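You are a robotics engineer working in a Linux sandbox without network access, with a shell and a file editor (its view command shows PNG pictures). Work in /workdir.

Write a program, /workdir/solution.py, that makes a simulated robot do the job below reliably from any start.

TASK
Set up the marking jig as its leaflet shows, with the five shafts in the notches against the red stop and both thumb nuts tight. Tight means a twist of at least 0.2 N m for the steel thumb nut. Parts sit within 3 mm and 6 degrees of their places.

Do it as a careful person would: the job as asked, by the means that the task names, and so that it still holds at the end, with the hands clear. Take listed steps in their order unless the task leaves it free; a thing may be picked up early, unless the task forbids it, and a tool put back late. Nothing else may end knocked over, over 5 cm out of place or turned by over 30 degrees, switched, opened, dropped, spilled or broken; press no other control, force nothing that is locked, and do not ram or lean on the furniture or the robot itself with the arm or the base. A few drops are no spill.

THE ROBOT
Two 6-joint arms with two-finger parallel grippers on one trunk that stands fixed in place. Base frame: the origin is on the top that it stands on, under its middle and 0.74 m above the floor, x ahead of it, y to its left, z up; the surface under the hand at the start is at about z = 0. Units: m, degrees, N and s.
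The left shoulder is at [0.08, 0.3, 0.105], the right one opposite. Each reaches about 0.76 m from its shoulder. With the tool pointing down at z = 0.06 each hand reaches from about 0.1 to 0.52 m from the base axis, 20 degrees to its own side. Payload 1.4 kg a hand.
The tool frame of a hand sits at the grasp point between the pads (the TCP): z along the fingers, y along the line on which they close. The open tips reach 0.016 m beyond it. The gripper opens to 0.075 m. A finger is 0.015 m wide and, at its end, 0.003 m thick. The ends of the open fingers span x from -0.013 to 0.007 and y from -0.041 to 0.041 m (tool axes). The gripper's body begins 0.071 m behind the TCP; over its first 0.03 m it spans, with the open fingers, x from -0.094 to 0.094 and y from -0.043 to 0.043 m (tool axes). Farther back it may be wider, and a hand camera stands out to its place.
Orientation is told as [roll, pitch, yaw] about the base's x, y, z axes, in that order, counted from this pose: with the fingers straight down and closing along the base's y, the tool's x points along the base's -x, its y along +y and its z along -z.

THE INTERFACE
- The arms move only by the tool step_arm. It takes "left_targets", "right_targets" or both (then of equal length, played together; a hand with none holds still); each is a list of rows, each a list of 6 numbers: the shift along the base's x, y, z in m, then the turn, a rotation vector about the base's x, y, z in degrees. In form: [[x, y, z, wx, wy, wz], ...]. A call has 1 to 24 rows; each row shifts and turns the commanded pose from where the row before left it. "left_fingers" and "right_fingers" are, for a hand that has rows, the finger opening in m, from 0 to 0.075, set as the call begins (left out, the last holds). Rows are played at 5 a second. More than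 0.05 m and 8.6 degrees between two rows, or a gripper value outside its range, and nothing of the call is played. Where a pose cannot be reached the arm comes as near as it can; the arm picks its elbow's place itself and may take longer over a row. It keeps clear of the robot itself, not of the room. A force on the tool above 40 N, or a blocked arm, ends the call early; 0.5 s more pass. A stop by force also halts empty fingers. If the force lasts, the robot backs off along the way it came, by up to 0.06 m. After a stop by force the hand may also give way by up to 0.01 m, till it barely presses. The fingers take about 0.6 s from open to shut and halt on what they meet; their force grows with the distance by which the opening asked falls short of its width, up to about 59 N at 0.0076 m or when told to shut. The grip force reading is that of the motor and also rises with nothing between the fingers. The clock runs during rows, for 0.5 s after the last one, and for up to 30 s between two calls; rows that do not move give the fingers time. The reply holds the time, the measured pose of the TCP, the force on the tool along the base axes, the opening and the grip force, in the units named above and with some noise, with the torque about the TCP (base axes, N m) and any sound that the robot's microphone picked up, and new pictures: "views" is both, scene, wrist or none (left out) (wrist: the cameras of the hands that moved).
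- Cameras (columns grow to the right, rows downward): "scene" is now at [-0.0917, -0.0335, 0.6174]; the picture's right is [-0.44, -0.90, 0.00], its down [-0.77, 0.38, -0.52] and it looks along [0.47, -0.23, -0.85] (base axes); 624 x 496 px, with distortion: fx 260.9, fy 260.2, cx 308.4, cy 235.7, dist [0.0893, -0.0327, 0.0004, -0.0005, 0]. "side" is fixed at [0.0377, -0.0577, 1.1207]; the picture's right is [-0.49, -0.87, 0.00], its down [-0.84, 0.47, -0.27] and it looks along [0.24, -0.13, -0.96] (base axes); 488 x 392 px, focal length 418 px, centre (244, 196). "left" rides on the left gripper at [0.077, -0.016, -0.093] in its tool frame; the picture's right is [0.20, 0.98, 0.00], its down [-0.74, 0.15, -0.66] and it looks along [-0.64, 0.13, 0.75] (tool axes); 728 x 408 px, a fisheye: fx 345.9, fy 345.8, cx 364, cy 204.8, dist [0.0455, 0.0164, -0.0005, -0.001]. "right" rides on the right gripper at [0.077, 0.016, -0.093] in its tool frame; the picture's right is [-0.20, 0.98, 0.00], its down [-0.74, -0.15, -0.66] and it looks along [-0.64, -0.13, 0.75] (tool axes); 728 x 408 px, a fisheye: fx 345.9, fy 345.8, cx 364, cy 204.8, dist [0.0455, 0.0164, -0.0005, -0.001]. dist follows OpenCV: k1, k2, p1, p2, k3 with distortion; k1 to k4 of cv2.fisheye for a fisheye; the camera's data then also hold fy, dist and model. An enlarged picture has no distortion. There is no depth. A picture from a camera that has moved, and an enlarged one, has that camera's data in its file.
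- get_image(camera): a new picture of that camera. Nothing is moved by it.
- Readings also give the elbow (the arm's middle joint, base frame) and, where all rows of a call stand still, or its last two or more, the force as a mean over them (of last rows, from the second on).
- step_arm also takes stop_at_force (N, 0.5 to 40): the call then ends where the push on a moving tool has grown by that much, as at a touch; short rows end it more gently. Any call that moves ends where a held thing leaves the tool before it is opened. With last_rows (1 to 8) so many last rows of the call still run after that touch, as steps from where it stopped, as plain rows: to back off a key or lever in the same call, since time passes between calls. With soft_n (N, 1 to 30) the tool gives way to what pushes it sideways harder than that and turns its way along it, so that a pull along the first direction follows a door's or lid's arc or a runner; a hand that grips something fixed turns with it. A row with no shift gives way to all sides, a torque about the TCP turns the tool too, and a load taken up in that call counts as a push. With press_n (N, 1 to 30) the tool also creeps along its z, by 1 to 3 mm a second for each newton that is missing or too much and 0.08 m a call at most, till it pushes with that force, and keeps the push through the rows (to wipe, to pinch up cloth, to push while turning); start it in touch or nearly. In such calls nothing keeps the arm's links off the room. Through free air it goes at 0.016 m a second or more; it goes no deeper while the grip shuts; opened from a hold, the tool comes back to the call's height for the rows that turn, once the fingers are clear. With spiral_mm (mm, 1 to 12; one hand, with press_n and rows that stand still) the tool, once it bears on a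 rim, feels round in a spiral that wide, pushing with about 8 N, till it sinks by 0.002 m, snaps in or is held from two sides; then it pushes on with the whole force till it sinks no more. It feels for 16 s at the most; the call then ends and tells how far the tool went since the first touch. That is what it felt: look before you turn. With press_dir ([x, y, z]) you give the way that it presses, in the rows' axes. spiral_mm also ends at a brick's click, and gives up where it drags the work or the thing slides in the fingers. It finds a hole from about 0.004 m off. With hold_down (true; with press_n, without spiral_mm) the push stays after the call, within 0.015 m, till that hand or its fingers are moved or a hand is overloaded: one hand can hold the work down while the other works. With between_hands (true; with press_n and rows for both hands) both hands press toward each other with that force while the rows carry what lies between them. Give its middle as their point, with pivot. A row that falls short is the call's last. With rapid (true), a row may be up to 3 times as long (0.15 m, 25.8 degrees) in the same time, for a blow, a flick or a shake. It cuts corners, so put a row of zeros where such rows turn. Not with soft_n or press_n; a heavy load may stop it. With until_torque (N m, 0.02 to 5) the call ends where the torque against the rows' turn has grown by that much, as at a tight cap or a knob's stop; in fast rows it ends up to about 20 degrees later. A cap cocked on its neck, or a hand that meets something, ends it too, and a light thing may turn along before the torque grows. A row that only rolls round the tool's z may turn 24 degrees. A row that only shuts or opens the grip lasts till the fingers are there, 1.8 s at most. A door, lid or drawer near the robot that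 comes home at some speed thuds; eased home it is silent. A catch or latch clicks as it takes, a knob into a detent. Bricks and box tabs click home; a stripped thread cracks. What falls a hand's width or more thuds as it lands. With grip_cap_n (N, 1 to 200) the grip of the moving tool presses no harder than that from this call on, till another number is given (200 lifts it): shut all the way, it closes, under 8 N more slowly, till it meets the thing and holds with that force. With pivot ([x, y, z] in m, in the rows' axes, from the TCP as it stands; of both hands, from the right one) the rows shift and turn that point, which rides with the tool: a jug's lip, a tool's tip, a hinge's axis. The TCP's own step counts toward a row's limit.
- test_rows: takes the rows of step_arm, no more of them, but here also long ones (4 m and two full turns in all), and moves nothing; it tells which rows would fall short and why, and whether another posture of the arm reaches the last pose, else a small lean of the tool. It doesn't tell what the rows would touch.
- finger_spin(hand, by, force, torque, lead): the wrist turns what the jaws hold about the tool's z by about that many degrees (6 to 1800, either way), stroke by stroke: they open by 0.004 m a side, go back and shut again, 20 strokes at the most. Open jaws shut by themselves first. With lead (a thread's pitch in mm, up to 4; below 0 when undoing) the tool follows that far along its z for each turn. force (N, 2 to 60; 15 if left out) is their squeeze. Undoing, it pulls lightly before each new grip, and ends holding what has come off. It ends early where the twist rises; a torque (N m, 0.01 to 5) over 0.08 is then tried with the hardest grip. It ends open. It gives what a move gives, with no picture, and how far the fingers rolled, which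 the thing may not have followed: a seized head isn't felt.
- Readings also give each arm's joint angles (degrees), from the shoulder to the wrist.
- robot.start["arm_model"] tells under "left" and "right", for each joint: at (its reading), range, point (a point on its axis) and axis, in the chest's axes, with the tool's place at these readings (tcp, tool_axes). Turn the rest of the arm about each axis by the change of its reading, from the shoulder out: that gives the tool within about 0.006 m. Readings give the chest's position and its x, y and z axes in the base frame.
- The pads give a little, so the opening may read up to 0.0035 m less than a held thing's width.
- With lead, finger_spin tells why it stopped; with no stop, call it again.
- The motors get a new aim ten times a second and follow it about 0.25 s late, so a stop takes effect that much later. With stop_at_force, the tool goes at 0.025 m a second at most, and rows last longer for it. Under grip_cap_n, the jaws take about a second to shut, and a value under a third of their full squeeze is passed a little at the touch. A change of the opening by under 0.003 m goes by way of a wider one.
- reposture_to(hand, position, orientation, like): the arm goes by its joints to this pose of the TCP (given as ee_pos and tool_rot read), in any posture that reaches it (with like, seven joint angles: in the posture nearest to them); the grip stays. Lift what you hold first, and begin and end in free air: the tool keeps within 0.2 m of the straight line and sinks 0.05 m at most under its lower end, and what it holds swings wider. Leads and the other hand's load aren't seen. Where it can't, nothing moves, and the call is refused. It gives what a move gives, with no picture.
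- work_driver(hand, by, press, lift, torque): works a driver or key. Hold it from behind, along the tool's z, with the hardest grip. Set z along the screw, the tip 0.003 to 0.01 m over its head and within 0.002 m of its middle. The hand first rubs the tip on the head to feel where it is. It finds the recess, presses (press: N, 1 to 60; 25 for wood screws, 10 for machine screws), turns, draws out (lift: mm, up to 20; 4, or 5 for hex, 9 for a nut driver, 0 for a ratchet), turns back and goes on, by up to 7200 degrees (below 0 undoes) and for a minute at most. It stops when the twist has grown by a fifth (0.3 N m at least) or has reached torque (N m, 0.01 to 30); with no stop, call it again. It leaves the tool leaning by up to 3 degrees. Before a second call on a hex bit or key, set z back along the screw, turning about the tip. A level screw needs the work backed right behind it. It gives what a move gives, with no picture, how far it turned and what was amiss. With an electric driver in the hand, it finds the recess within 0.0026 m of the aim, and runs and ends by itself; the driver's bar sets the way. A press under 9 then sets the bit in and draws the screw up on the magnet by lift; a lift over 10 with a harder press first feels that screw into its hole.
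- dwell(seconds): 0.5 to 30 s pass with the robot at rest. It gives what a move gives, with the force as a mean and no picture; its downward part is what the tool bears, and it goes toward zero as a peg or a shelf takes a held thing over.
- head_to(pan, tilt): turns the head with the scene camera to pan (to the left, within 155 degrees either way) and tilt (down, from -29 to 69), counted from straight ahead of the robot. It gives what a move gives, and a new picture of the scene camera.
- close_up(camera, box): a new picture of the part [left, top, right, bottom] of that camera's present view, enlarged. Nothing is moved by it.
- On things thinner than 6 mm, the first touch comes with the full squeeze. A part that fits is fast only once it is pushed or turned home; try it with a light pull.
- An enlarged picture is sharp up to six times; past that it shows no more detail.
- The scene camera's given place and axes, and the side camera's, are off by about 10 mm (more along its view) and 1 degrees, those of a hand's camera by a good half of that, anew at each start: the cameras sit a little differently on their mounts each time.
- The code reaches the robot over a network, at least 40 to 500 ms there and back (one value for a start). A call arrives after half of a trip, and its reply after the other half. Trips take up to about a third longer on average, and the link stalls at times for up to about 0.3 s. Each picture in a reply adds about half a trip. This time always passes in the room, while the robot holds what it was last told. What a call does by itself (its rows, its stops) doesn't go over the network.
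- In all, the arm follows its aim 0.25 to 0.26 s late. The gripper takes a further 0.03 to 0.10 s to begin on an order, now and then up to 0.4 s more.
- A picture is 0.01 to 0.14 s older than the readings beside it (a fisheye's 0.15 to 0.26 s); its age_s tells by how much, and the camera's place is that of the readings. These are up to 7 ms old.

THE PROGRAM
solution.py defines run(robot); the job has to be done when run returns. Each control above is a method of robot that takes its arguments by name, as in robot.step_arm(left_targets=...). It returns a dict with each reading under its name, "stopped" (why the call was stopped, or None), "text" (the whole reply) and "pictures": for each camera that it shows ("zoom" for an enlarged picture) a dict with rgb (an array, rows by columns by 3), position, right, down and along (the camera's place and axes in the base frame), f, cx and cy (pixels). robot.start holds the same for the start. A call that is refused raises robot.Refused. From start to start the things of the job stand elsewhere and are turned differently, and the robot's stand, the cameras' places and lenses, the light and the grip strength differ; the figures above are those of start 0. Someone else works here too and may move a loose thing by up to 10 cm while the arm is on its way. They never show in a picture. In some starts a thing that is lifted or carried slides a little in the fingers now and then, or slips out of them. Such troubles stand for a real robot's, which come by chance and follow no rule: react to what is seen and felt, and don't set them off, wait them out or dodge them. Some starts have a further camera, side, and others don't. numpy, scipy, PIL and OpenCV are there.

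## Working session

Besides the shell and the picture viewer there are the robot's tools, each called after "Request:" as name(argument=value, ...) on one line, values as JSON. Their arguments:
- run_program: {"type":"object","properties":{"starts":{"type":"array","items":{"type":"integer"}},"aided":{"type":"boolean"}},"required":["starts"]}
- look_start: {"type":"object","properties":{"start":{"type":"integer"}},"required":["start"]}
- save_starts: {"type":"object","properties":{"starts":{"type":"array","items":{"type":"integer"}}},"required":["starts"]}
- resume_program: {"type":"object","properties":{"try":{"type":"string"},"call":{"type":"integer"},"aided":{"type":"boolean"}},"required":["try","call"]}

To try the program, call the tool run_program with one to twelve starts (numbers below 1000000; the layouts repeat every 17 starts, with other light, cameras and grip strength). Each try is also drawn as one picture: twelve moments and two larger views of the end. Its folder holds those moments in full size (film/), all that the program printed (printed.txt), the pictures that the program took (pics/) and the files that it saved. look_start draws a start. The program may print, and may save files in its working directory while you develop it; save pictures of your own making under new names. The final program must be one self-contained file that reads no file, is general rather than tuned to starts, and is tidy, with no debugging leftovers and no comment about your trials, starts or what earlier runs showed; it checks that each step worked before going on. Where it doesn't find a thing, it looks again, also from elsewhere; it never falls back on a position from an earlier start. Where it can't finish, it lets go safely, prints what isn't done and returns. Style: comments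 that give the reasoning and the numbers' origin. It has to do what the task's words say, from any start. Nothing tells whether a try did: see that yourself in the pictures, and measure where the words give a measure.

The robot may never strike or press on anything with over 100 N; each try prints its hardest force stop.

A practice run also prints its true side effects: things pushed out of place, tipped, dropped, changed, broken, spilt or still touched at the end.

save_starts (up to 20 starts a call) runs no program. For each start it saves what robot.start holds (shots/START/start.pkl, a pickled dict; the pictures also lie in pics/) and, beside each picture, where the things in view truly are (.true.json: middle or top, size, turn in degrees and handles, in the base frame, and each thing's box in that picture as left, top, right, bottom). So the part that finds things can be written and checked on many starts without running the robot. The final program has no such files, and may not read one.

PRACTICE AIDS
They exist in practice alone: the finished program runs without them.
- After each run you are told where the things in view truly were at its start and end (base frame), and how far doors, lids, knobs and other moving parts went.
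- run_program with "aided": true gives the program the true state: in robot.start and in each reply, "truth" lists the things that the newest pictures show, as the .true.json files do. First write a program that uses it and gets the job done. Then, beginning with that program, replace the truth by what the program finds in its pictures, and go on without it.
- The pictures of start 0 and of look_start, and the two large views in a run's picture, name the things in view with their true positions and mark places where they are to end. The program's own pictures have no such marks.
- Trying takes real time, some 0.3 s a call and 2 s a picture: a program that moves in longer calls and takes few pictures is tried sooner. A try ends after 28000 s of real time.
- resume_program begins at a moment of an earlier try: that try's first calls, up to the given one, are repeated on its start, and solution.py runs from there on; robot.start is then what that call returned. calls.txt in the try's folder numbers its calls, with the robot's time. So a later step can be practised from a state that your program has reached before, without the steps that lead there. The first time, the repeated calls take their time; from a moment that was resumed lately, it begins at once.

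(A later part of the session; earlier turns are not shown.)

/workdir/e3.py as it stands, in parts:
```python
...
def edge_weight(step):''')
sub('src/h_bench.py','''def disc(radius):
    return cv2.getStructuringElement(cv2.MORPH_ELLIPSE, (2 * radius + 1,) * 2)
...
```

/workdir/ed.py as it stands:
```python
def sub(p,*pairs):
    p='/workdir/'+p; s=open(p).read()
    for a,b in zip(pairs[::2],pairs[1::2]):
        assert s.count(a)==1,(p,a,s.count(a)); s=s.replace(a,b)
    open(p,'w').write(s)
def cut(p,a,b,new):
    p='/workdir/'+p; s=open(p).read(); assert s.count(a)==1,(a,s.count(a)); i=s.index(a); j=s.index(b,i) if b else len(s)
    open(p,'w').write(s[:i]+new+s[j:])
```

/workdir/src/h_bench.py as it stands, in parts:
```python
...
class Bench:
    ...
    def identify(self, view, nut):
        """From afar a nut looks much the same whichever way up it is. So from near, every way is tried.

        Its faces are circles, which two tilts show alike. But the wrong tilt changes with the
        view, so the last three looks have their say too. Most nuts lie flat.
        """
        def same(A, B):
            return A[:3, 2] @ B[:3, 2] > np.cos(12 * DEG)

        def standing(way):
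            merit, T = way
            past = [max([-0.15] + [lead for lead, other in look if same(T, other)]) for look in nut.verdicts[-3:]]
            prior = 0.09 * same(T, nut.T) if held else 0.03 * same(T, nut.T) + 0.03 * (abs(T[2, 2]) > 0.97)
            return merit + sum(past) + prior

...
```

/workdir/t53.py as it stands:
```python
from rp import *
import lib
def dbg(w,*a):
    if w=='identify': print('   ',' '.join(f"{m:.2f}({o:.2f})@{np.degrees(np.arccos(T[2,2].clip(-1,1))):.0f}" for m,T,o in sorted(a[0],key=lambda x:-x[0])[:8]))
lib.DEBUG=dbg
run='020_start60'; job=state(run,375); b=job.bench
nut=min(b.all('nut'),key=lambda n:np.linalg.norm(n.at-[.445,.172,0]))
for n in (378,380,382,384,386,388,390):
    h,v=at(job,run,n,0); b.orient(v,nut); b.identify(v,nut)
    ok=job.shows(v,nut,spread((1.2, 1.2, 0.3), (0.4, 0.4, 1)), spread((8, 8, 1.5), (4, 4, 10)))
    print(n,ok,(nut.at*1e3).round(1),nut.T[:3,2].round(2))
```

```bash
cd /workdir; for r in runs/020_start* runs/018_start*; do grep -A3 identify $r/log.txt | awk -v r=${r##*start} '/identify/{id=$0} /look tool/{if(id!="" && $0 !~ /held/){n=split($0,a," "); sub(/.*identify/,"",id); print r, id, a[n]}; id=""}' | grep -v 'tilt[0-9]$'; done | cut -c1-120
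```

```text
55  0.71@59 0.70@59 0.66@56 0.64@58 0.63@59 0.50@54 0.50@19 tilt58
56  0.92@121 0.91@121 0.82@116 0.73@59 0.71@61 0.70@32 0.66@142 tilt122
56  0.72@56 0.70@57 0.70@56 0.54@151 0.53@57 0.52@33 0.52@149 tilt55
61  0.75@179 0.75@179 0.71@179 0.71@180 0.62@177 0.55@169 0.55@172 tilt180
61  0.78@57 0.77@57 0.70@52 0.56@118 0.55@44 0.53@27 0.53@149 tilt56
65  0.77@71 0.74@70 0.68@63 0.65@63 0.59@9 0.57@16 0.56@14 tilt67
36  0.81@179 0.81@179 0.77@179 0.76@179 0.75@179 0.75@179 0.66@175 tilt180
36  0.91@177 0.89@177 0.87@174 0.86@173 0.85@175 0.85@178 0.80@178 tilt177
36  0.69@90 0.69@90 0.65@89 0.58@164 0.55@168 0.54@30 0.52@158 tilt90
36  0.80@58 0.79@57 0.70@59 0.68@56 0.68@22 0.65@33 0.64@33 tilt56
37  0.70@58 0.70@58 0.69@57 0.65@59 0.57@53 0.52@151 0.50@152 tilt56
38  0.76@59 0.75@58 0.73@58 0.62@51 0.56@66 0.53@43 0.52@76 tilt58
```

```bash
cd /workdir; python3 - <<'EOF'
from ed import *
sub('src/h_bench.py','0.03 * same(T, nut.T) + 0.03 * (abs(T[2, 2]) > 0.97)','0.03 * same(T, nut.T) + 0.08 * (abs(T[2, 2]) > 0.97)',
'''        view, so the last three looks have their say too. Most nuts lie flat.''','''        view, so the last three looks have their say too. A flat nut gets a lead, since its sides
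        mirror the bench and hardly show; one that is truly tilted wins by twice as much.''')
EOF
OMP_NUM_THREADS=1 python3 t53.py | grep -v '^  '; cat solution.py
```

```text
378 True [445.1 172.    8.9] [ 0.02 -0.    1.  ]
380 True [446.5 172.6   8.7] [ 0.02 -0.    1.  ]
382 True [445.4 172.2   8.5] [ 0.02 -0.01  1.  ]
384 True [446.5 172.8   8.3] [ 0.02 -0.    1.  ]
386 True [445.4 171.9   8.3] [ 0.02 -0.    1.  ]
388 True [446.4 172.4   8. ] [ 0.01 -0.    1.  ]
390 True [445.8 171.7   7.8] [0.01 0.   1.  ]
import sys; sys.path.insert(0,'/workdir')
from devrun import *
Job.ATTEMPTS=8
def run(robot): main(robot)
```

Request:
run_program(starts=[68,70,71,72,74,76,77,78,79,82,83,84], aided=true)

```text
start 68: the program ran to its end; ended at 1120 s after 625 calls; force stops 0; side effects: none; picture: runs/024_start68/film.png
truly, at the start (base frame, m): jig plate middle [0.31, -0.259, 0.033], turned 85.0 degrees; locating dowel middle [0.392, 0.063, 0.021], turned -90.0 degrees; brass sleeve middle [0.2, -0.19, 0.016], turned -47.0 degrees; notched rail middle [0.176, -0.466, 0.011], turned -101.0 degrees; locating dowel middle [0.448, 0.063, 0.021], turned -90.0 degrees; brass sleeve middle [0.423, -0.124, 0.016], turned 50.0 degrees; notched rail middle [0.325, -0.51, 0.011], turned -111.0 degrees; red stop middle [0.402, -0.536, 0.014], turned -83.0 degrees; clamp bar middle [0.422, -0.271, 0.006], turned -88.0 degrees; steel shaft middle [0.369, 0.157, 0.006], turned 67.0 degrees; steel shaft middle [0.286, 0.032, 0.02], turned -94.0 degrees; steel shaft middle [0.136, 0.019, 0.006], turned -18.0 degrees; steel shaft middle [0.282, -0.032, 0.02], turned -94.0 degrees; steel shaft middle [0.153, -0.124, 0.006], turned 58.0 degrees; steel thumb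 nut middle [0.368, -0.097, 0.01], turned 133.0 degrees; steel thumb nut middle [0.451, -0.009, 0.024], turned 157.0 degrees
truly, at the end (base frame, m): jig plate middle [0.31, -0.259, 0.033], turned 85.0 degrees; locating dowel middle [0.253, -0.299, 0.022], turned -16.0 degrees; brass sleeve middle [0.323, -0.156, 0.032], turned -26.0 degrees; notched rail middle [0.291, -0.257, 0.027], turned 85.0 degrees; locating dowel middle [0.26, -0.209, 0.022], turned -61.0 degrees; brass sleeve middle [0.306, -0.362, 0.032], turned 22.0 degrees; notched rail middle [0.339, -0.261, 0.027], turned 85.0 degrees; red stop middle [0.256, -0.254, 0.03], turned 85.0 degrees; clamp bar middle [0.316, -0.259, 0.051], turned -95.0 degrees; steel shaft middle [0.319, -0.195, 0.039], turned -95.0 degrees; steel shaft middle [0.315, -0.259, 0.039], turned -95.0 degrees; steel shaft middle [0.308, -0.323, 0.039], turned -95.0 degrees; steel shaft middle [0.311, -0.291, 0.039], turned -95.0 degrees; steel shaft middle [0.317, -0.227, 0.039], turned -95.0 degrees; steel thumb nut middle [0.307, -0.363, 0.067], turned 10.0 degrees; steel thumb nut middle [0.323, -0.155, 0.067], turned -77.0 degrees
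/workdir/all_src.py:765: RuntimeWarning: Mean of empty slice.
  return self.unexplained[self.direction(normals), v, u].mean(-1) / 255
  ret = ret.dtype.type(ret / rcount)
The jig is set up and both nuts are tight.
undone []

start 70: the program ran to its end; ended at 229 s after 167 calls; force stops 0; side effects: none; picture: runs/024_start70/film.png
truly, at the start (base frame, m): jig plate middle [0.325, -0.14, 0.033], turned -90.0 degrees; locating dowel middle [0.392, 0.163, 0.021], turned -90.0 degrees; brass sleeve middle [0.456, -0.085, 0.016], turned -23.0 degrees; notched rail middle [0.177, -0.208, 0.011], turned 115.0 degrees; locating dowel middle [0.448, 0.163, 0.021], turned -90.0 degrees; brass sleeve middle [0.509, 0.218, 0.016], turned 93.0 degrees; notched rail middle [0.201, -0.474, 0.011], turned 103.0 degrees; red stop middle [0.435, -0.396, 0.014], turned 110.0 degrees; clamp bar middle [0.441, -0.14, 0.006], turned 99.0 degrees; steel shaft middle [0.089, 0.067, 0.006], turned -1.0 degrees; steel shaft middle [0.182, 0.238, 0.006], turned -93.0 degrees; steel shaft middle [0.293, 0.1, 0.02], turned -95.0 degrees; steel shaft middle [0.29, 0.068, 0.02], turned -95.0 degrees; steel shaft middle [0.287, 0.036, 0.02], turned -95.0 degrees; steel thumb nut middle [0.381, 0.039, 0.024], turned 57.0 degrees; steel thumb nut middle [0.488, -0.029, 0.01], turned 55.0 degrees
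truly, at the end (base frame, m): jig plate middle [0.325, -0.14, 0.033], turned -90.0 degrees; locating dowel middle [0.378, -0.185, 0.022], turned -109.0 degrees; brass sleeve middle [0.456, -0.085, 0.016], turned -23.0 degrees; notched rail middle [0.177, -0.208, 0.011], turned 115.0 degrees; locating dowel middle [0.378, -0.095, 0.022], turned -101.0 degrees; brass sleeve middle [0.509, 0.218, 0.016], turned 93.0 degrees; notched rail middle [0.201, -0.474, 0.011], turned 103.0 degrees; red stop middle [0.425, -0.286, 0.008], turned -173.0 degrees; clamp bar middle [0.281, -0.391, 0.006], turned -29.0 degrees; steel shaft middle [0.089, 0.067, 0.006], turned -1.0 degrees; steel shaft middle [0.182, 0.238, 0.006], turned -93.0 degrees; steel shaft middle [0.293, 0.1, 0.02], turned -95.0 degrees; steel shaft middle [0.29, 0.068, 0.02], turned -95.0 degrees; steel shaft middle [0.287, 0.036, 0.02], turned -95.0 degrees; steel thumb nut middle [0.381, 0.04, 0.024], turned 56.0 degrees; steel thumb nut middle [0.488, -0.029, 0.01], turned 55.0 degrees
At the stop: the move was stopped: stopped in row 19 (right hand): the held thing left the tool; the commanded pose is now the measured one.
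At the stop: no hand can get at a stop.
At the stop: no hand can get at a stop.
At the stop: no hand can get at a stop.
At the stop: no hand can get at a stop.
At the stop: no hand can get at a stop.
At the stop: no hand can get at a stop.
Not done: 1 x stop.
Not done: 2 x rail.
Not done: 2 x sleeve.
Not done: 5 x shaft.
Not done: 1 x bar.
Not done: 2 x nut.
undone ['stop', 'rail', 'rail', 'sleeve', 'sleeve', 'shaft', 'shaft', 'shaft', 'shaft', 'shaft', 'bar', 'nut', 'nut']

start 71: the program ran to its end; ended at 1054 s after 595 calls; force stops 0; side effects: none; picture: runs/024_start71/film.png
truly, at the start (base frame, m): jig plate middle [0.325, 0.06, 0.033], turned -90.0 degrees; locating dowel middle [0.406, 0.352, 0.021], turned -90.0 degrees; brass sleeve middle [0.331, 0.217, 0.016], turned 122.0 degrees; notched rail middle [0.198, -0.213, 0.011], turned 46.0 degrees; locating dowel middle [0.462, 0.352, 0.021], turned -90.0 degrees; notched rail middle [0.305, -0.228, 0.011], turned -87.0 degrees; red stop middle [0.381, -0.224, 0.014], turned -98.0 degrees; clamp bar middle [0.452, -0.012, 0.006], turned -92.0 degrees; steel shaft middle [0.346, 0.347, 0.006], turned -173.0 degrees; steel shaft middle [0.28, 0.337, 0.02], turned -90.0 degrees; steel shaft middle [0.232, 0.305, 0.018], turned 93.0 degrees; steel shaft middle [0.28, 0.273, 0.02], turned -90.0 degrees; steel shaft middle [0.198, 0.071, 0.006], turned -139.0 degrees; steel thumb nut middle [0.389, 0.252, 0.024], turned 170.0 degrees; steel thumb nut middle [0.492, 0.19, 0.011], turned -105.0 degrees; peg board middle [0.435, 0.294, 0.011], turned -90.0 degrees
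truly, at the end (base frame, m): jig plate middle [0.325, 0.06, 0.033], turned -90.0 degrees; locating dowel middle [0.378, 0.105, 0.022], turned -124.0 degrees; brass sleeve middle [0.32, -0.044, 0.032], turned 135.0 degrees; notched rail middle [0.296, 0.06, 0.027], turned 90.0 degrees; locating dowel middle [0.378, 0.015, 0.022], turned -146.0 degrees; brass sleeve middle [0.32, 0.165, 0.032], turned 32.0 degrees; notched rail middle [0.344, 0.06, 0.027], turned -90.0 degrees; red stop middle [0.379, 0.06, 0.03], turned -90.0 degrees; clamp bar middle [0.32, 0.061, 0.051], turned -90.0 degrees; steel shaft middle [0.32, 0.028, 0.039], turned 90.0 degrees; steel shaft middle [0.321, 0.06, 0.039], turned -90.0 degrees; steel shaft middle [0.321, -0.004, 0.039], turned 90.0 degrees; steel shaft middle [0.321, 0.092, 0.039], turned -90.0 degrees; steel shaft middle [0.322, 0.124, 0.039], turned -90.0 degrees; steel thumb nut middle [0.32, 0.164, 0.067], turned 136.0 degrees; steel thumb nut middle [0.32, -0.044, 0.067], turned -72.0 degrees
The jig is set up and both nuts are tight.
undone []

start 72: the program ran to its end; ended at 1363 s after 700 calls; force stops 0; side effects: none; picture: runs/024_start72/film.png
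truly, at the start (base frame, m): jig plate middle [0.257, 0.047, 0.033], turned 178.0 degrees; locating dowel middle [0.398, 0.398, 0.021], turned -82.0 degrees; brass sleeve middle [0.502, 0.336, 0.016], turned -37.0 degrees; notched rail middle [0.346, -0.199, 0.011], turned 113.0 degrees; locating dowel middle [0.453, 0.405, 0.021], turned -82.0 degrees; brass sleeve middle [0.322, 0.437, 0.016], turned -153.0 degrees; notched rail middle [0.114, -0.139, 0.011], turned -56.0 degrees; red stop middle [0.438, -0.18, 0.014], turned -96.0 degrees; clamp bar middle [0.431, 0.037, 0.006], turned -83.0 degrees; steel shaft middle [0.29, 0.365, 0.02], turned -94.0 degrees; steel shaft middle [0.288, 0.333, 0.02], turned -94.0 degrees; steel shaft middle [0.169, 0.283, 0.006], turned 49.0 degrees; steel shaft middle [0.283, 0.269, 0.02], turned -94.0 degrees; steel shaft middle [0.178, 0.179, 0.006], turned -139.0 degrees; steel thumb nut middle [0.395, 0.243, 0.011], turned 149.0 degrees; steel thumb nut middle [0.469, 0.29, 0.024], turned 98.0 degrees
truly, at the end (base frame, m): jig plate middle [0.257, 0.047, 0.033], turned 178.0 degrees; locating dowel middle [0.21, -0.005, 0.022], turned -152.0 degrees; brass sleeve middle [0.154, 0.056, 0.032], turned -79.0 degrees; notched rail middle [0.258, 0.076, 0.027], turned 178.0 degrees; locating dowel middle [0.3, -0.008, 0.022], turned -149.0 degrees; brass sleeve middle [0.362, 0.048, 0.032], turned 81.0 degrees; notched rail middle [0.256, 0.028, 0.027], turned -2.0 degrees; red stop middle [0.255, -0.007, 0.03], turned 178.0 degrees; clamp bar middle [0.256, 0.052, 0.051], turned -2.0 degrees; steel shaft middle [0.257, 0.051, 0.039], turned 178.0 degrees; steel shaft middle [0.289, 0.05, 0.039], turned 178.0 degrees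; steel shaft middle [0.193, 0.053, 0.039], turned 178.0 degrees; steel shaft middle [0.321, 0.048, 0.039], turned 178.0 degrees; steel shaft middle [0.225, 0.052, 0.039], turned 178.0 degrees; steel thumb nut middle [0.153, 0.056, 0.067], turned 127.0 degrees; steel thumb nut middle [0.361, 0.048, 0.067], turned 31.0 degrees
The jig is set up and both nuts are tight.
undone []

start 74: the program ran to its end; ended at 1455 s after 815 calls; force stops 0; side effects: none; picture: runs/024_start74/film.png
truly, at the start (base frame, m): jig plate middle [0.325, -0.14, 0.033], turned -90.0 degrees; locating dowel middle [0.371, 0.164, 0.021], turned -86.0 degrees; brass sleeve middle [0.399, 0.205, 0.016], turned -111.0 degrees; notched rail middle [0.168, -0.174, 0.011], turned 99.0 degrees; locating dowel middle [0.427, 0.168, 0.021], turned -86.0 degrees; brass sleeve middle [0.456, 0.092, 0.03], turned -124.0 degrees; notched rail middle [0.197, -0.37, 0.011], turned -51.0 degrees; red stop middle [0.418, -0.447, 0.014], turned -137.0 degrees; clamp bar middle [0.438, -0.128, 0.006], turned -97.0 degrees; steel shaft middle [0.284, 0.258, 0.009], turned -157.0 degrees; steel shaft middle [0.279, 0.172, 0.02], turned -92.0 degrees; steel shaft middle [0.278, 0.14, 0.02], turned -92.0 degrees; steel shaft middle [0.277, 0.108, 0.02], turned -92.0 degrees; steel shaft middle [0.143, 0.037, 0.006], turned 133.0 degrees; steel thumb nut middle [0.387, 0.057, 0.024], turned 145.0 degrees; steel thumb nut middle [0.435, 0.053, 0.024], turned 94.0 degrees
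truly, at the end (base frame, m): jig plate middle [0.325, -0.14, 0.033], turned -90.0 degrees; locating dowel middle [0.378, -0.095, 0.022], turned -63.0 degrees; brass sleeve middle [0.32, -0.035, 0.032], turned -16.0 degrees; notched rail middle [0.344, -0.14, 0.027], turned 90.0 degrees; locating dowel middle [0.378, -0.185, 0.022], turned -79.0 degrees; brass sleeve middle [0.32, -0.243, 0.032], turned -71.0 degrees; notched rail middle [0.296, -0.14, 0.027], turned -90.0 degrees; red stop middle [0.379, -0.14, 0.03], turned -90.0 degrees; clamp bar middle [0.319, -0.139, 0.051], turned -90.0 degrees; steel shaft middle [0.321, -0.204, 0.039], turned 90.0 degrees; steel shaft middle [0.321, -0.172, 0.039], turned -90.0 degrees; steel shaft middle [0.321, -0.14, 0.039], turned 90.0 degrees; steel shaft middle [0.321, -0.108, 0.039], turned -90.0 degrees; steel shaft middle [0.321, -0.076, 0.039], turned 90.0 degrees; steel thumb nut middle [0.32, -0.244, 0.067], turned -23.0 degrees; steel thumb nut middle [0.32, -0.036, 0.067], turned 64.0 degrees
At the sleeve: the sleeve is not where it was.
At the sleeve: the sleeve is not where it was.
At the sleeve: the sleeve is not where it was.
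At the sleeve: the left hand is held up.
At the shaft: the fingers are 0 mm apart on the shaft.
The jig is set up and both nuts are tight.
undone []

start 76: the program ran to its end; ended at 1466 s after 838 calls; force stops 0; side effects: none; picture: runs/024_start76/film.png
truly, at the start (base frame, m): jig plate middle [0.25, -0.298, 0.033], turned 175.0 degrees; locating dowel middle [0.377, -0.047, 0.021], turned -79.0 degrees; brass sleeve middle [0.393, 0.035, 0.016], turned -128.0 degrees; notched rail middle [0.399, -0.673, 0.011], turned 19.0 degrees; locating dowel middle [0.432, -0.037, 0.021], turned -79.0 degrees; brass sleeve middle [0.217, 0.031, 0.016], turned 120.0 degrees; notched rail middle [0.108, -0.542, 0.011], turned 117.0 degrees; red stop middle [0.305, -0.556, 0.014], turned 18.0 degrees; clamp bar middle [0.46, -0.436, 0.006], turned -83.0 degrees; steel shaft middle [0.211, -0.041, 0.02], turned -107.0 degrees; steel shaft middle [0.201, -0.072, 0.02], turned -107.0 degrees; steel shaft middle [0.192, -0.102, 0.02], turned -107.0 degrees; steel shaft middle [0.182, -0.133, 0.02], turned -107.0 degrees; steel shaft middle [0.173, -0.164, 0.02], turned -107.0 degrees; steel thumb nut middle [0.441, -0.162, 0.024], turned 81.0 degrees; steel thumb nut middle [0.468, -0.243, 0.01], turned -155.0 degrees
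truly, at the end (base frame, m): jig plate middle [0.25, -0.298, 0.033], turned 175.0 degrees; locating dowel middle [0.29, -0.355, 0.022], turned -151.0 degrees; brass sleeve middle [0.147, -0.283, 0.032], turned -60.0 degrees; notched rail middle [0.252, -0.269, 0.027], turned 175.0 degrees; locating dowel middle [0.2, -0.347, 0.022], turned -76.0 degrees; brass sleeve middle [0.354, -0.302, 0.032], turned 168.0 degrees; notched rail middle [0.248, -0.317, 0.027], turned 175.0 degrees; red stop middle [0.245, -0.352, 0.03], turned -5.0 degrees; clamp bar middle [0.25, -0.292, 0.051], turned -5.0 degrees; steel shaft middle [0.186, -0.288, 0.039], turned -5.0 degrees; steel shaft middle [0.218, -0.291, 0.039], turned -5.0 degrees; steel shaft middle [0.25, -0.294, 0.039], turned -5.0 degrees; steel shaft middle [0.282, -0.297, 0.039], turned -5.0 degrees; steel shaft middle [0.314, -0.3, 0.039], turned -5.0 degrees; steel thumb nut middle [0.146, -0.284, 0.073], turned 76.0 degrees; steel thumb nut middle [0.354, -0.302, 0.067], turned 133.0 degrees
At the sleeve: the sleeve is not in its seat.
At the nut: the nut is held up over the jig.
At the nut: the nut does not catch its thread.
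At the nut: the right hand is held up.
At the nut: the right hand is held up.
Not done: 1 x nut.
undone ['nut']

start 77: the program ran to its end; ended at 1201 s after 642 calls; force stops 0; side effects: none; picture: runs/024_start77/film.png
truly, at the start (base frame, m): jig plate middle [0.188, 0.045, 0.033], turned -90.0 degrees; locating dowel middle [0.387, 0.401, 0.021], turned -80.0 degrees; brass sleeve middle [0.395, 0.054, 0.016], turned -100.0 degrees; notched rail middle [0.117, -0.136, 0.011], turned 14.0 degrees; locating dowel middle [0.442, 0.411, 0.021], turned -80.0 degrees; brass sleeve middle [0.468, -0.068, 0.016], turned -68.0 degrees; notched rail middle [0.35, 0.009, 0.011], turned -95.0 degrees; red stop middle [0.495, -0.257, 0.014], turned 21.0 degrees; clamp bar middle [0.436, -0.042, 0.006], turned 87.0 degrees; steel shaft middle [0.285, 0.421, 0.006], turned -123.0 degrees; steel shaft middle [0.28, 0.337, 0.02], turned -90.0 degrees; steel shaft middle [0.18, 0.344, 0.006], turned -154.0 degrees; steel shaft middle [0.28, 0.273, 0.02], turned -90.0 degrees; steel shaft middle [0.361, 0.151, 0.006], turned -100.0 degrees; steel thumb nut middle [0.342, 0.289, 0.01], turned 173.0 degrees; steel thumb nut middle [0.456, 0.165, 0.01], turned -30.0 degrees
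truly, at the end (base frame, m): jig plate middle [0.188, 0.045, 0.033], turned -89.0 degrees; locating dowel middle [0.242, 0.0, 0.022], turned -156.0 degrees; brass sleeve middle [0.182, 0.149, 0.032], turned -82.0 degrees; notched rail middle [0.159, 0.045, 0.027], turned 90.0 degrees; locating dowel middle [0.241, 0.09, 0.022], turned -146.0 degrees; brass sleeve middle [0.183, -0.059, 0.032], turned -134.0 degrees; notched rail middle [0.207, 0.045, 0.027], turned -90.0 degrees; red stop middle [0.242, 0.045, 0.03], turned 90.0 degrees; clamp bar middle [0.183, 0.045, 0.051], turned 90.0 degrees; steel shaft middle [0.185, 0.013, 0.039], turned -90.0 degrees; steel shaft middle [0.184, 0.045, 0.039], turned -90.0 degrees; steel shaft middle [0.184, -0.019, 0.039], turned -90.0 degrees; steel shaft middle [0.184, 0.109, 0.039], turned -90.0 degrees; steel shaft middle [0.184, 0.077, 0.039], turned -90.0 degrees; steel thumb nut middle [0.184, -0.059, 0.067], turned -31.0 degrees; steel thumb nut middle [0.182, 0.149, 0.067], turned -40.0 degrees
The jig is set up and both nuts are tight.
undone []

start 78: the program ran to its end; ended at 1326 s after 764 calls; force stops 0; side effects: none; picture: runs/024_start78/film.png
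truly, at the start (base frame, m): jig plate middle [0.275, -0.09, 0.033], turned -90.0 degrees; locating dowel middle [0.365, 0.24, 0.021], turned -103.0 degrees; brass sleeve middle [0.143, -0.105, 0.016], turned 101.0 degrees; notched rail middle [0.068, -0.136, 0.011], turned -100.0 degrees; locating dowel middle [0.419, 0.227, 0.021], turned -103.0 degrees; brass sleeve middle [0.182, -0.06, 0.016], turned 30.0 degrees; notched rail middle [0.373, -0.428, 0.011], turned 94.0 degrees; red stop middle [0.222, -0.321, 0.014], turned -77.0 degrees; clamp bar middle [0.417, -0.115, 0.006], turned -82.0 degrees; steel shaft middle [0.021, 0.136, 0.006], turned -63.0 degrees; steel shaft middle [0.18, 0.287, 0.006], turned 124.0 degrees; steel shaft middle [0.229, 0.155, 0.02], turned -90.0 degrees; steel shaft middle [0.23, 0.123, 0.02], turned -90.0 degrees; steel shaft middle [0.23, 0.091, 0.02], turned -90.0 degrees; steel thumb nut middle [0.298, 0.17, 0.01], turned 0.0 degrees; steel thumb nut middle [0.413, 0.153, 0.024], turned -27.0 degrees
truly, at the end (base frame, m): jig plate middle [0.275, -0.09, 0.033], turned -90.0 degrees; locating dowel middle [0.328, -0.045, 0.022], turned -133.0 degrees; brass sleeve middle [0.271, 0.014, 0.032], turned 174.0 degrees; notched rail middle [0.246, -0.09, 0.027], turned -90.0 degrees; locating dowel middle [0.329, -0.135, 0.022], turned -101.0 degrees; brass sleeve middle [0.271, -0.194, 0.032], turned -8.0 degrees; notched rail middle [0.294, -0.09, 0.027], turned -90.0 degrees; red stop middle [0.329, -0.09, 0.03], turned 90.0 degrees; clamp bar middle [0.27, -0.09, 0.051], turned -90.0 degrees; steel shaft middle [0.271, -0.026, 0.039], turned -90.0 degrees; steel shaft middle [0.272, -0.154, 0.039], turned -90.0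 degrees; steel shaft middle [0.271, -0.122, 0.039], turned 90.0 degrees; steel shaft middle [0.271, -0.09, 0.039], turned -90.0 degrees; steel shaft middle [0.271, -0.058, 0.039], turned -90.0 degrees; steel thumb nut middle [0.27, -0.194, 0.067], turned 15.0 degrees; steel thumb nut middle [0.27, 0.014, 0.067], turned -59.0 degrees
At the rail: the rail is not seen in the fingers.
The jig is set up and both nuts are tight.
undone []

start 79: the program ran to its end; ended at 1225 s after 653 calls; force stops 0; side effects: none; picture: runs/024_start79/film.png
truly, at the start (base frame, m): jig plate middle [0.325, -0.14, 0.033], turned -90.0 degrees; locating dowel middle [0.38, 0.157, 0.021], turned -88.0 degrees; brass sleeve middle [0.235, -0.061, 0.016], turned 166.0 degrees; notched rail middle [0.223, -0.429, 0.011], turned 97.0 degrees; locating dowel middle [0.436, 0.159, 0.021], turned -88.0 degrees; brass sleeve middle [0.516, 0.226, 0.016], turned -137.0 degrees; notched rail middle [0.288, -0.415, 0.011], turned -90.0 degrees; red stop middle [0.389, -0.357, 0.014], turned -90.0 degrees; clamp bar middle [0.44, -0.257, 0.006], turned 98.0 degrees; steel shaft middle [0.106, 0.141, 0.006], turned -45.0 degrees; steel shaft middle [0.28, 0.123, 0.02], turned -90.0 degrees; steel shaft middle [0.28, 0.091, 0.02], turned -90.0 degrees; steel shaft middle [0.28, 0.059, 0.02], turned -90.0 degrees; steel shaft middle [0.125, -0.016, 0.006], turned 17.0 degrees; steel thumb nut middle [0.385, 0.041, 0.024], turned 92.0 degrees; steel thumb nut middle [0.46, 0.031, 0.024], turned 10.0 degrees
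truly, at the end (base frame, m): jig plate middle [0.325, -0.14, 0.033], turned -90.0 degrees; locating dowel middle [0.378, -0.095, 0.022], turned -148.0 degrees; brass sleeve middle [0.32, -0.036, 0.032], turned 140.0 degrees; notched rail middle [0.344, -0.14, 0.027], turned -90.0 degrees; locating dowel middle [0.378, -0.185, 0.022], turned -124.0 degrees; brass sleeve middle [0.32, -0.243, 0.032], turned -147.0 degrees; notched rail middle [0.296, -0.14, 0.027], turned 90.0 degrees; red stop middle [0.379, -0.14, 0.03], turned 90.0 degrees; clamp bar middle [0.319, -0.14, 0.051], turned -90.0 degrees; steel shaft middle [0.321, -0.108, 0.039], turned -90.0 degrees; steel shaft middle [0.321, -0.204, 0.039], turned 90.0 degrees; steel shaft middle [0.321, -0.172, 0.039], turned -90.0 degrees; steel shaft middle [0.32, -0.14, 0.039], turned -90.0 degrees; steel shaft middle [0.32, -0.076, 0.039], turned -90.0 degrees; steel thumb nut middle [0.32, -0.036, 0.067], turned 50.0 degrees; steel thumb nut middle [0.32, -0.244, 0.067], turned -24.0 degrees
The jig is set up and both nuts are tight.
undone []

start 82: the program ran to its end; ended at 1336 s after 686 calls; force stops 0; side effects: none; picture: runs/024_start82/film.png
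truly, at the start (base frame, m): jig plate middle [0.325, -0.14, 0.033], turned -90.0 degrees; locating dowel middle [0.417, 0.176, 0.021], turned -95.0 degrees; brass sleeve middle [0.16, -0.056, 0.016], turned -115.0 degrees; notched rail middle [0.245, -0.505, 0.011], turned 76.0 degrees; locating dowel middle [0.473, 0.171, 0.021], turned -95.0 degrees; brass sleeve middle [0.168, 0.073, 0.016], turned 161.0 degrees; notched rail middle [0.324, -0.371, 0.011], turned -83.0 degrees; red stop middle [0.442, -0.363, 0.014], turned 98.0 degrees; clamp bar middle [0.445, -0.135, 0.006], turned -96.0 degrees; steel shaft middle [0.146, 0.177, 0.006], turned -38.0 degrees; steel shaft middle [0.28, 0.137, 0.02], turned -90.0 degrees; steel shaft middle [0.28, 0.105, 0.02], turned -90.0 degrees; steel shaft middle [0.28, 0.073, 0.02], turned -90.0 degrees; steel shaft middle [0.087, -0.099, 0.006], turned 124.0 degrees; steel thumb nut middle [0.398, 0.023, 0.012], turned -26.0 degrees; steel thumb nut middle [0.453, -0.044, 0.022], turned -153.0 degrees
truly, at the end (base frame, m): jig plate middle [0.325, -0.14, 0.033], turned -90.0 degrees; locating dowel middle [0.378, -0.095, 0.022], turned 35.0 degrees; brass sleeve middle [0.32, -0.245, 0.032], turned 173.0 degrees; notched rail middle [0.344, -0.14, 0.027], turned -90.0 degrees; locating dowel middle [0.378, -0.185, 0.022], turned -79.0 degrees; brass sleeve middle [0.32, -0.037, 0.032], turned 85.0 degrees; notched rail middle [0.296, -0.14, 0.027], turned 90.0 degrees; red stop middle [0.379, -0.14, 0.03], turned -90.0 degrees; clamp bar middle [0.319, -0.14, 0.051], turned -90.0 degrees; steel shaft middle [0.321, -0.204, 0.039], turned -90.0 degrees; steel shaft middle [0.321, -0.172, 0.039], turned 90.0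 degrees; steel shaft middle [0.321, -0.14, 0.039], turned -90.0 degrees; steel shaft middle [0.32, -0.108, 0.039], turned -90.0 degrees; steel shaft middle [0.32, -0.076, 0.039], turned 90.0 degrees; steel thumb nut middle [0.32, -0.244, 0.067], turned 99.0 degrees; steel thumb nut middle [0.32, -0.036, 0.067], turned -145.0 degrees
The jig is set up and both nuts are tight.
undone []

start 83: the program ran to its end; ended at 1407 s after 712 calls; force stops 0; side effects: none; picture: runs/024_start83/film.png
truly, at the start (base frame, m): jig plate middle [0.278, -0.084, 0.033], turned 8.0 degrees; locating dowel middle [0.401, 0.186, 0.021], turned -83.0 degrees; brass sleeve middle [0.212, 0.135, 0.016], turned -164.0 degrees; notched rail middle [0.167, -0.448, 0.011], turned -130.0 degrees; locating dowel middle [0.457, 0.193, 0.021], turned -83.0 degrees; brass sleeve middle [0.343, 0.26, 0.016], turned 75.0 degrees; notched rail middle [0.272, -0.398, 0.011], turned -100.0 degrees; red stop middle [0.323, -0.231, 0.014], turned -17.0 degrees; clamp bar middle [0.452, -0.215, 0.006], turned 84.0 degrees; steel shaft middle [0.238, 0.246, 0.006], turned 5.0 degrees; steel shaft middle [0.29, 0.242, 0.006], turned -166.0 degrees; steel shaft middle [0.28, 0.105, 0.02], turned -90.0 degrees; steel shaft middle [0.28, 0.073, 0.02], turned -90.0 degrees; steel shaft middle [0.28, 0.041, 0.02], turned -90.0 degrees; steel thumb nut middle [0.423, 0.087, 0.024], turned 122.0 degrees; steel thumb nut middle [0.511, 0.104, 0.01], turned 43.0 degrees
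truly, at the end (base frame, m): jig plate middle [0.278, -0.084, 0.033], turned 8.0 degrees; locating dowel middle [0.227, -0.037, 0.022], turned -138.0 degrees; brass sleeve middle [0.176, -0.102, 0.032], turned -93.0 degrees; notched rail middle [0.276, -0.065, 0.027], turned 8.0 degrees; locating dowel middle [0.316, -0.025, 0.022], turned -116.0 degrees; brass sleeve middle [0.382, -0.075, 0.032], turned 21.0 degrees; notched rail middle [0.282, -0.112, 0.027], turned 8.0 degrees; red stop middle [0.271, -0.03, 0.03], turned 8.0 degrees; clamp bar middle [0.278, -0.088, 0.051], turned 7.0 degrees; steel shaft middle [0.342, -0.079, 0.039], turned 8.0 degrees; steel shaft middle [0.31, -0.083, 0.039], turned -172.0 degrees; steel shaft middle [0.279, -0.088, 0.039], turned -172.0 degrees; steel shaft middle [0.247, -0.092, 0.039], turned 8.0 degrees; steel shaft middle [0.215, -0.096, 0.039], turned 8.0 degrees; steel thumb nut middle [0.176, -0.103, 0.067], turned 122.0 degrees; steel thumb nut middle [0.382, -0.075, 0.067], turned -16.0 degrees
At the shaft: the shaft does not fit as it lies in the fingers.
The jig is set up and both nuts are tight.
undone []

start 84: the program ran to its end; ended at 1745 s after 754 calls; force stops 0; side effects: none; picture: runs/024_start84/film.png
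truly, at the start (base frame, m): jig plate middle [0.325, 0.06, 0.033], turned -90.0 degrees; locating dowel middle [0.422, 0.382, 0.021], turned -88.0 degrees; brass sleeve middle [0.314, 0.438, 0.016], turned 4.0 degrees; notched rail middle [0.167, -0.115, 0.011], turned 167.0 degrees; brass sleeve middle [0.301, 0.219, 0.009], turned 5.0 degrees; notched rail middle [0.253, -0.262, 0.011], turned -65.0 degrees; red stop middle [0.43, -0.191, 0.014], turned 125.0 degrees; clamp bar middle [0.475, 0.023, 0.006], turned -98.0 degrees; steel shaft middle [0.289, 0.388, 0.02], turned -88.0 degrees; steel shaft middle [0.29, 0.356, 0.02], turned -88.0 degrees; steel shaft middle [0.291, 0.324, 0.02], turned -88.0 degrees; steel shaft middle [0.292, 0.292, 0.02], turned -88.0 degrees; steel shaft middle [0.125, 0.193, 0.006], turned 120.0 degrees; steel thumb nut middle [0.421, 0.289, 0.024], turned 91.0 degrees; steel thumb nut middle [0.439, 0.114, 0.01], turned 132.0 degrees; peg board middle [0.452, 0.325, 0.011], turned -88.0 degrees
truly, at the end (base frame, m): jig plate middle [0.325, 0.06, 0.033], turned -90.0 degrees; locating dowel middle [0.378, 0.105, 0.022], turned -126.0 degrees; brass sleeve middle [0.32, 0.165, 0.032], turned -29.0 degrees; notched rail middle [0.344, 0.06, 0.027], turned 90.0 degrees; brass sleeve middle [0.319, -0.044, 0.032], turned 129.0 degrees; notched rail middle [0.296, 0.06, 0.027], turned 90.0 degrees; red stop middle [0.379, 0.06, 0.03], turned -90.0 degrees; clamp bar middle [0.32, 0.061, 0.051], turned 90.0 degrees; steel shaft middle [0.321, 0.028, 0.039], turned -90.0 degrees; steel shaft middle [0.321, 0.06, 0.039], turned -90.0 degrees; steel shaft middle [0.321, 0.092, 0.039], turned -90.0 degrees; steel shaft middle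 [0.321, 0.124, 0.039], turned -90.0 degrees; steel shaft middle [0.321, -0.004, 0.039], turned 90.0 degrees; steel thumb nut middle [0.32, -0.044, 0.067], turned 41.0 degrees; steel thumb nut middle [0.32, 0.164, 0.067], turned 130.0 degrees
At the sleeve: the left hand is held up.
At the sleeve: the sleeve does not fit as it lies in the fingers.
The jig is set up and both nuts are tight.
undone []
```

```bash
cd /workdir; grep -E 'LEG|TROUBLE' runs/024_start70/log.txt | cut -c1-150 | head -12; grep -E 'LEG|TROUBLE|WRING' runs/024_start76/log.txt | cut -c1-150 | tail -22;  grep -E 'LEG|TROUBLE' runs/024_start74/log.txt | cut -c1-150 | sed -n '7,28p'; grep -E 'LEG|TROUBLE' runs/024_start84/log.txt | cut -c1-150 | sed -n '7,20p'; grep -B2 -A2 -E 'TROUBLE' <(grep -E 'LEG|TROUBLE' runs/024_start83/log.txt runs/024_start78/log.txt -h) | cut -c1-150
```

```text
[20 13s] LEG dowel left cost0.7 last=True from[392 142 21] tilt15 to[371 -116 22] tilt15 grip[1 -1 18] cpu72
[23 53s] LEG dowel left cost1.0 last=True from[447 141 21] tilt22 to[371 -115 22] tilt22 grip[2 3 17] cpu74
[44 84s] LEG dowel right cost1.8 last=True from[392 143 21] tilt30 to[369 -205 22] tilt30 grip[-4 3 23] cpu78
[49 97s] LEG dowel right cost2.0 last=True from[392 143 21] tilt30 to[369 -206 22] tilt30 grip[-4 3 23] cpu79
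[69 127s] LEG stop right cost0.1 last=True from[421 -418 14] tilt0 to[370 -161 30] tilt0 grip[1 -0 5] cpu85
[78 145s] TROUBLE the move was stopped: stopped in row 19 (right hand): the held thing left the tool; the commanded pose is now the measured one
[91 153s] LEG bar right cost0.1 last=False from[434 -162 6] tilt8 to[270 -410 6] tilt7 grip[-1 0 12] cpu92
[111 192s] TROUBLE no hand can get at a stop
[123 199s] TROUBLE no hand can get at a stop
[134 206s] TROUBLE no hand can get at a stop
[145 213s] TROUBLE no hand can get at a stop
[156 220s] TROUBLE no hand can get at a stop
[190 320s] LEG shaft right cost0.7 last=True from[164 -166 21] tilt2 to[306 -302 40] tilt0 grip[-0 11 1] cpu154
[210 353s] LEG shaft right cost0.7 last=True from[174 -136 21] tilt0 to[274 -299 40] tilt0 grip[-0 11 1] cpu162
[229 386s] LEG shaft right cost0.7 last=True from[184 -105 21] tilt2 to[242 -297 40] tilt0 grip[-0 11 1] cpu171
[249 418s] LEG shaft right cost0.7 last=True from[194 -75 19] tilt1 to[210 -295 40] tilt0 grip[-0 11 1] cpu178
[271 452s] LEG shaft right cost0.5 last=True from[203 -44 20] tilt1 to[178 -292 40] tilt0 grip[-0 11 1] cpu184
[294 487s] LEG shaft right cost0.7 last=True from[305 -305 40] tilt0 to[305 -304 40] tilt0 grip[0 11 1] cpu191
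[298 493s] LEG shaft right cost0.7 last=True from[273 -303 40] tilt1 to[273 -301 40] tilt0 grip[0 11 1] cpu193
[302 499s] LEG shaft right cost0.7 last=True from[241 -300 40] tilt1 to[241 -299 40] tilt0 grip[0 11 1] cpu195
[306 504s] LEG shaft right cost0.6 last=True from[209 -295 39] tilt0 to[209 -296 40] tilt0 grip[0 11 1] cpu197
[310 509s] LEG shaft right cost0.6 last=True from[177 -292 40] tilt0 to[177 -293 40] tilt0 grip[0 11 1] cpu199
[314 514s] LEG bar right cost0.7 last=True from[453 -440 6] tilt1 to[241 -298 51] tilt0 grip[-1 0 14] cpu201
[351 593s] LEG nut right cost0.0 last=True from[461 -246 9] tilt1 to[345 -307 65] tilt0 grip[-0 0 13] cpu207
[470 852s] WRING 0.49
[473 856s] LEG nut right cost0.9 last=True from[433 -165 23] tilt2 to[138 -289 67] tilt0 grip[0 -0 13] cpu231
[491 885s] TROUBLE the nut is held up over the jig
[515 913s] LEG nut right cost5.4 last=False from[203 -513 13] tilt9 to[220 40 15] tilt6 grip[-9 -0 3] cpu271
[534 982s] LEG nut right cost3.2 last=True from[231 44 9] tilt39 to[139 -287 66] tilt15 grip[-2 0 13] cpu299
[636 1139s] TROUBLE the nut does not catch its thread
[659 1166s] LEG nut right cost5.3 last=False from[238 -473 11] tilt21 to[320 -500 10] tilt30 grip[-4 0 12] cpu348
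[677 1229s] LEG nut right cost2.4 last=True from[320 -500 9] tilt8 to[139 -287 67] tilt8 grip[4 0 13] cpu361
[705 1278s] TROUBLE the right hand is held up
[727 1304s] TROUBLE the right hand is held up
[147 237s] LEG rail right cost2.6 last=True from[194 -383 11] tilt8 to[294 -153 27] tilt7 grip[-32 -0 11] cpu103
[173 272s] LEG sleeve left cost0.8 last=True from[399 192 15] tilt15 to[319 -49 31] tilt15 grip[0 3 14] cpu108
[197 314s] LEG sleeve right cost2.1 last=True from[470 79 15] tilt32 to[318 -257 31] tilt30 grip[-5 -1 13] cpu114
[202 330s] TROUBLE the sleeve is not where it was
[215 339s] LEG sleeve right cost3.0 last=True from[480 79 15] tilt35 to[318 -257 31] tilt37 grip[-6 -2 12] cpu134
[218 366s] TROUBLE the sleeve is not where it was
[231 375s] LEG sleeve left cost3.4 last=False from[480 79 15] tilt26 to[210 10 15] tilt30 grip[-6 1 13] cpu154
[234 402s] TROUBLE the sleeve is not where it was
[246 409s] LEG sleeve left cost5.8 last=False from[477 79 15] tilt37 to[190 -50 18] tilt35 grip[-6 -0 -13] cpu174
[266 460s] TROUBLE the left hand is held up
[287 486s] LEG sleeve left cost6.5 last=False from[427 253 9] tilt4 to[190 -50 9] tilt0 grip[-9 -0 -4] cpu194
[306 530s] LEG sleeve right cost4.0 last=True from[194 -52 10] tilt44 to[317 -257 31] tilt45 grip[-9 -0 -15] cpu209
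[332 588s] LEG shaft right cost0.4 last=True from[145 23 6] tilt4 to[319 -90 39] tilt0 grip[-11 -0 1] cpu215
[356 624s] LEG shaft right cost0.7 last=True from[277 96 20] tilt9 to[319 -121 39] tilt7 grip[0 12 -1] cpu222
[383 658s] LEG shaft right cost0.7 last=True from[278 128 20] tilt2 to[319 -153 39] tilt0 grip[0 11 -1] cpu228
[410 699s] LEG shaft right cost1.0 last=True from[280 160 20] tilt15 to[319 -185 39] tilt0 grip[-3 11 1] cpu234
[434 732s] LEG shaft left cost2.8 last=True from[281 243 15] tilt20 to[318 -217 39] tilt21 grip[-14 0 -2] cpu240
[443 752s] TROUBLE the fingers are 0 mm apart on the shaft
[458 763s] LEG shaft right cost2.5 last=True from[275 241 14] tilt35 to[318 -217 39] tilt30 grip[-10 3 -5] cpu243
[487 807s] LEG shaft right cost0.5 last=True from[320 -89 39] tilt2 to[320 -89 39] tilt0 grip[-11 -0 1] cpu247
[491 812s] LEG shaft right cost0.5 last=True from[321 -121 39] tilt0 to[319 -121 39] tilt0 grip[-0 11 1] cpu249
[495 818s] LEG shaft right cost0.5 last=True from[319 -153 40] tilt0 to[319 -153 39] tilt0 grip[0 11 -1] cpu251
[123 261s] LEG rail right cost0.2 last=True from[242 -265 11] tilt0 to[290 57 27] tilt0 grip[1 0 7] cpu98
[151 319s] LEG sleeve left cost0.3 last=True from[315 435 16] tilt1 to[316 161 31] tilt0 grip[-1 -0 15] cpu106
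[177 376s] LEG sleeve left cost5.4 last=False from[297 216 9] tilt29 to[180 100 18] tilt42 grip[-11 0 12] cpu129
[194 434s] TROUBLE the left hand is held up
[218 475s] LEG sleeve right cost4.3 last=True from[184 34 9] tilt33 to[312 -47 32] tilt52 grip[-10 -0 -14] cpu162
[236 549s] TROUBLE the sleeve does not fit as it lies in the fingers
[258 581s] LEG sleeve right cost5.0 last=True from[183 -42 9] tilt42 to[312 -48 32] tilt53 grip[-10 -0 -14] cpu190
[280 655s] LEG shaft left cost0.5 last=True from[290 289 20] tilt1 to[317 120 40] tilt0 grip[-0 11 1] cpu196
[307 710s] LEG shaft left cost0.5 last=True from[290 321 20] tilt2 to[316 89 40] tilt0 grip[-0 11 1] cpu204
[331 753s] LEG shaft left cost0.5 last=True from[289 353 20] tilt1 to[315 57 39] tilt0 grip[-0 11 1] cpu211
[353 794s] LEG shaft left cost0.3 last=True from[289 386 20] tilt0 to[314 25 39] tilt0 grip[-0 11 1] cpu217
[376 836s] LEG shaft left cost2.8 last=False from[121 193 6] tilt5 to[180 100 6] tilt7 grip[-11 0 14] cpu230
[395 878s] LEG shaft left cost0.4 last=True from[184 99 6] tilt1 to[314 -7 40] tilt0 grip[-11 0 1] cpu234
[417 916s] LEG shaft left cost0.5 last=True from[316 121 41] tilt0 to[316 121 40] tilt0 grip[-0 11 1] cpu239
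[243 425s] LEG shaft left cost0.5 last=True from[272 101 20] tilt9 to[270 -91 39] tilt7 grip[0 12 -1] cpu141
[268 471s] LEG shaft left cost2.4 last=True from[282 238 7] tilt2 to[302 -87 39] tilt15 grip[-13 -0 -1] cpu147
[284 498s] TROUBLE the shaft does not fit as it lies in the fingers
[305 523s] LEG shaft right cost0.4 last=True from[170 31 6] tilt2 to[302 -88 39] tilt0 grip[-11 0 1] cpu166
[331 581s] LEG shaft left cost2.7 last=False from[231 243 6] tilt10 to[170 30 6] tilt7 grip[-11 0 10] cpu177
--
[115 183s] LEG rail right cost0.4 last=True from[381 -429 11] tilt0 to[301 -92 26] tilt0 grip[1 0 7] cpu109
[141 222s] LEG rail left cost0.1 last=True from[76 -139 11] tilt8 to[253 -92 26] tilt8 grip[2 0 7] cpu115
[159 254s] TROUBLE the rail is not seen in the fingers
[179 279s] LEG rail left cost0.5 last=True from[497 309 11] tilt7 to[254 -92 26] tilt8 grip[-2 0 7] cpu138
[207 336s] LEG sleeve left cost0.4 last=True from[150 -108 15] tilt8 to[277 12 31] tilt7 grip[-0 2 15] cpu146
```

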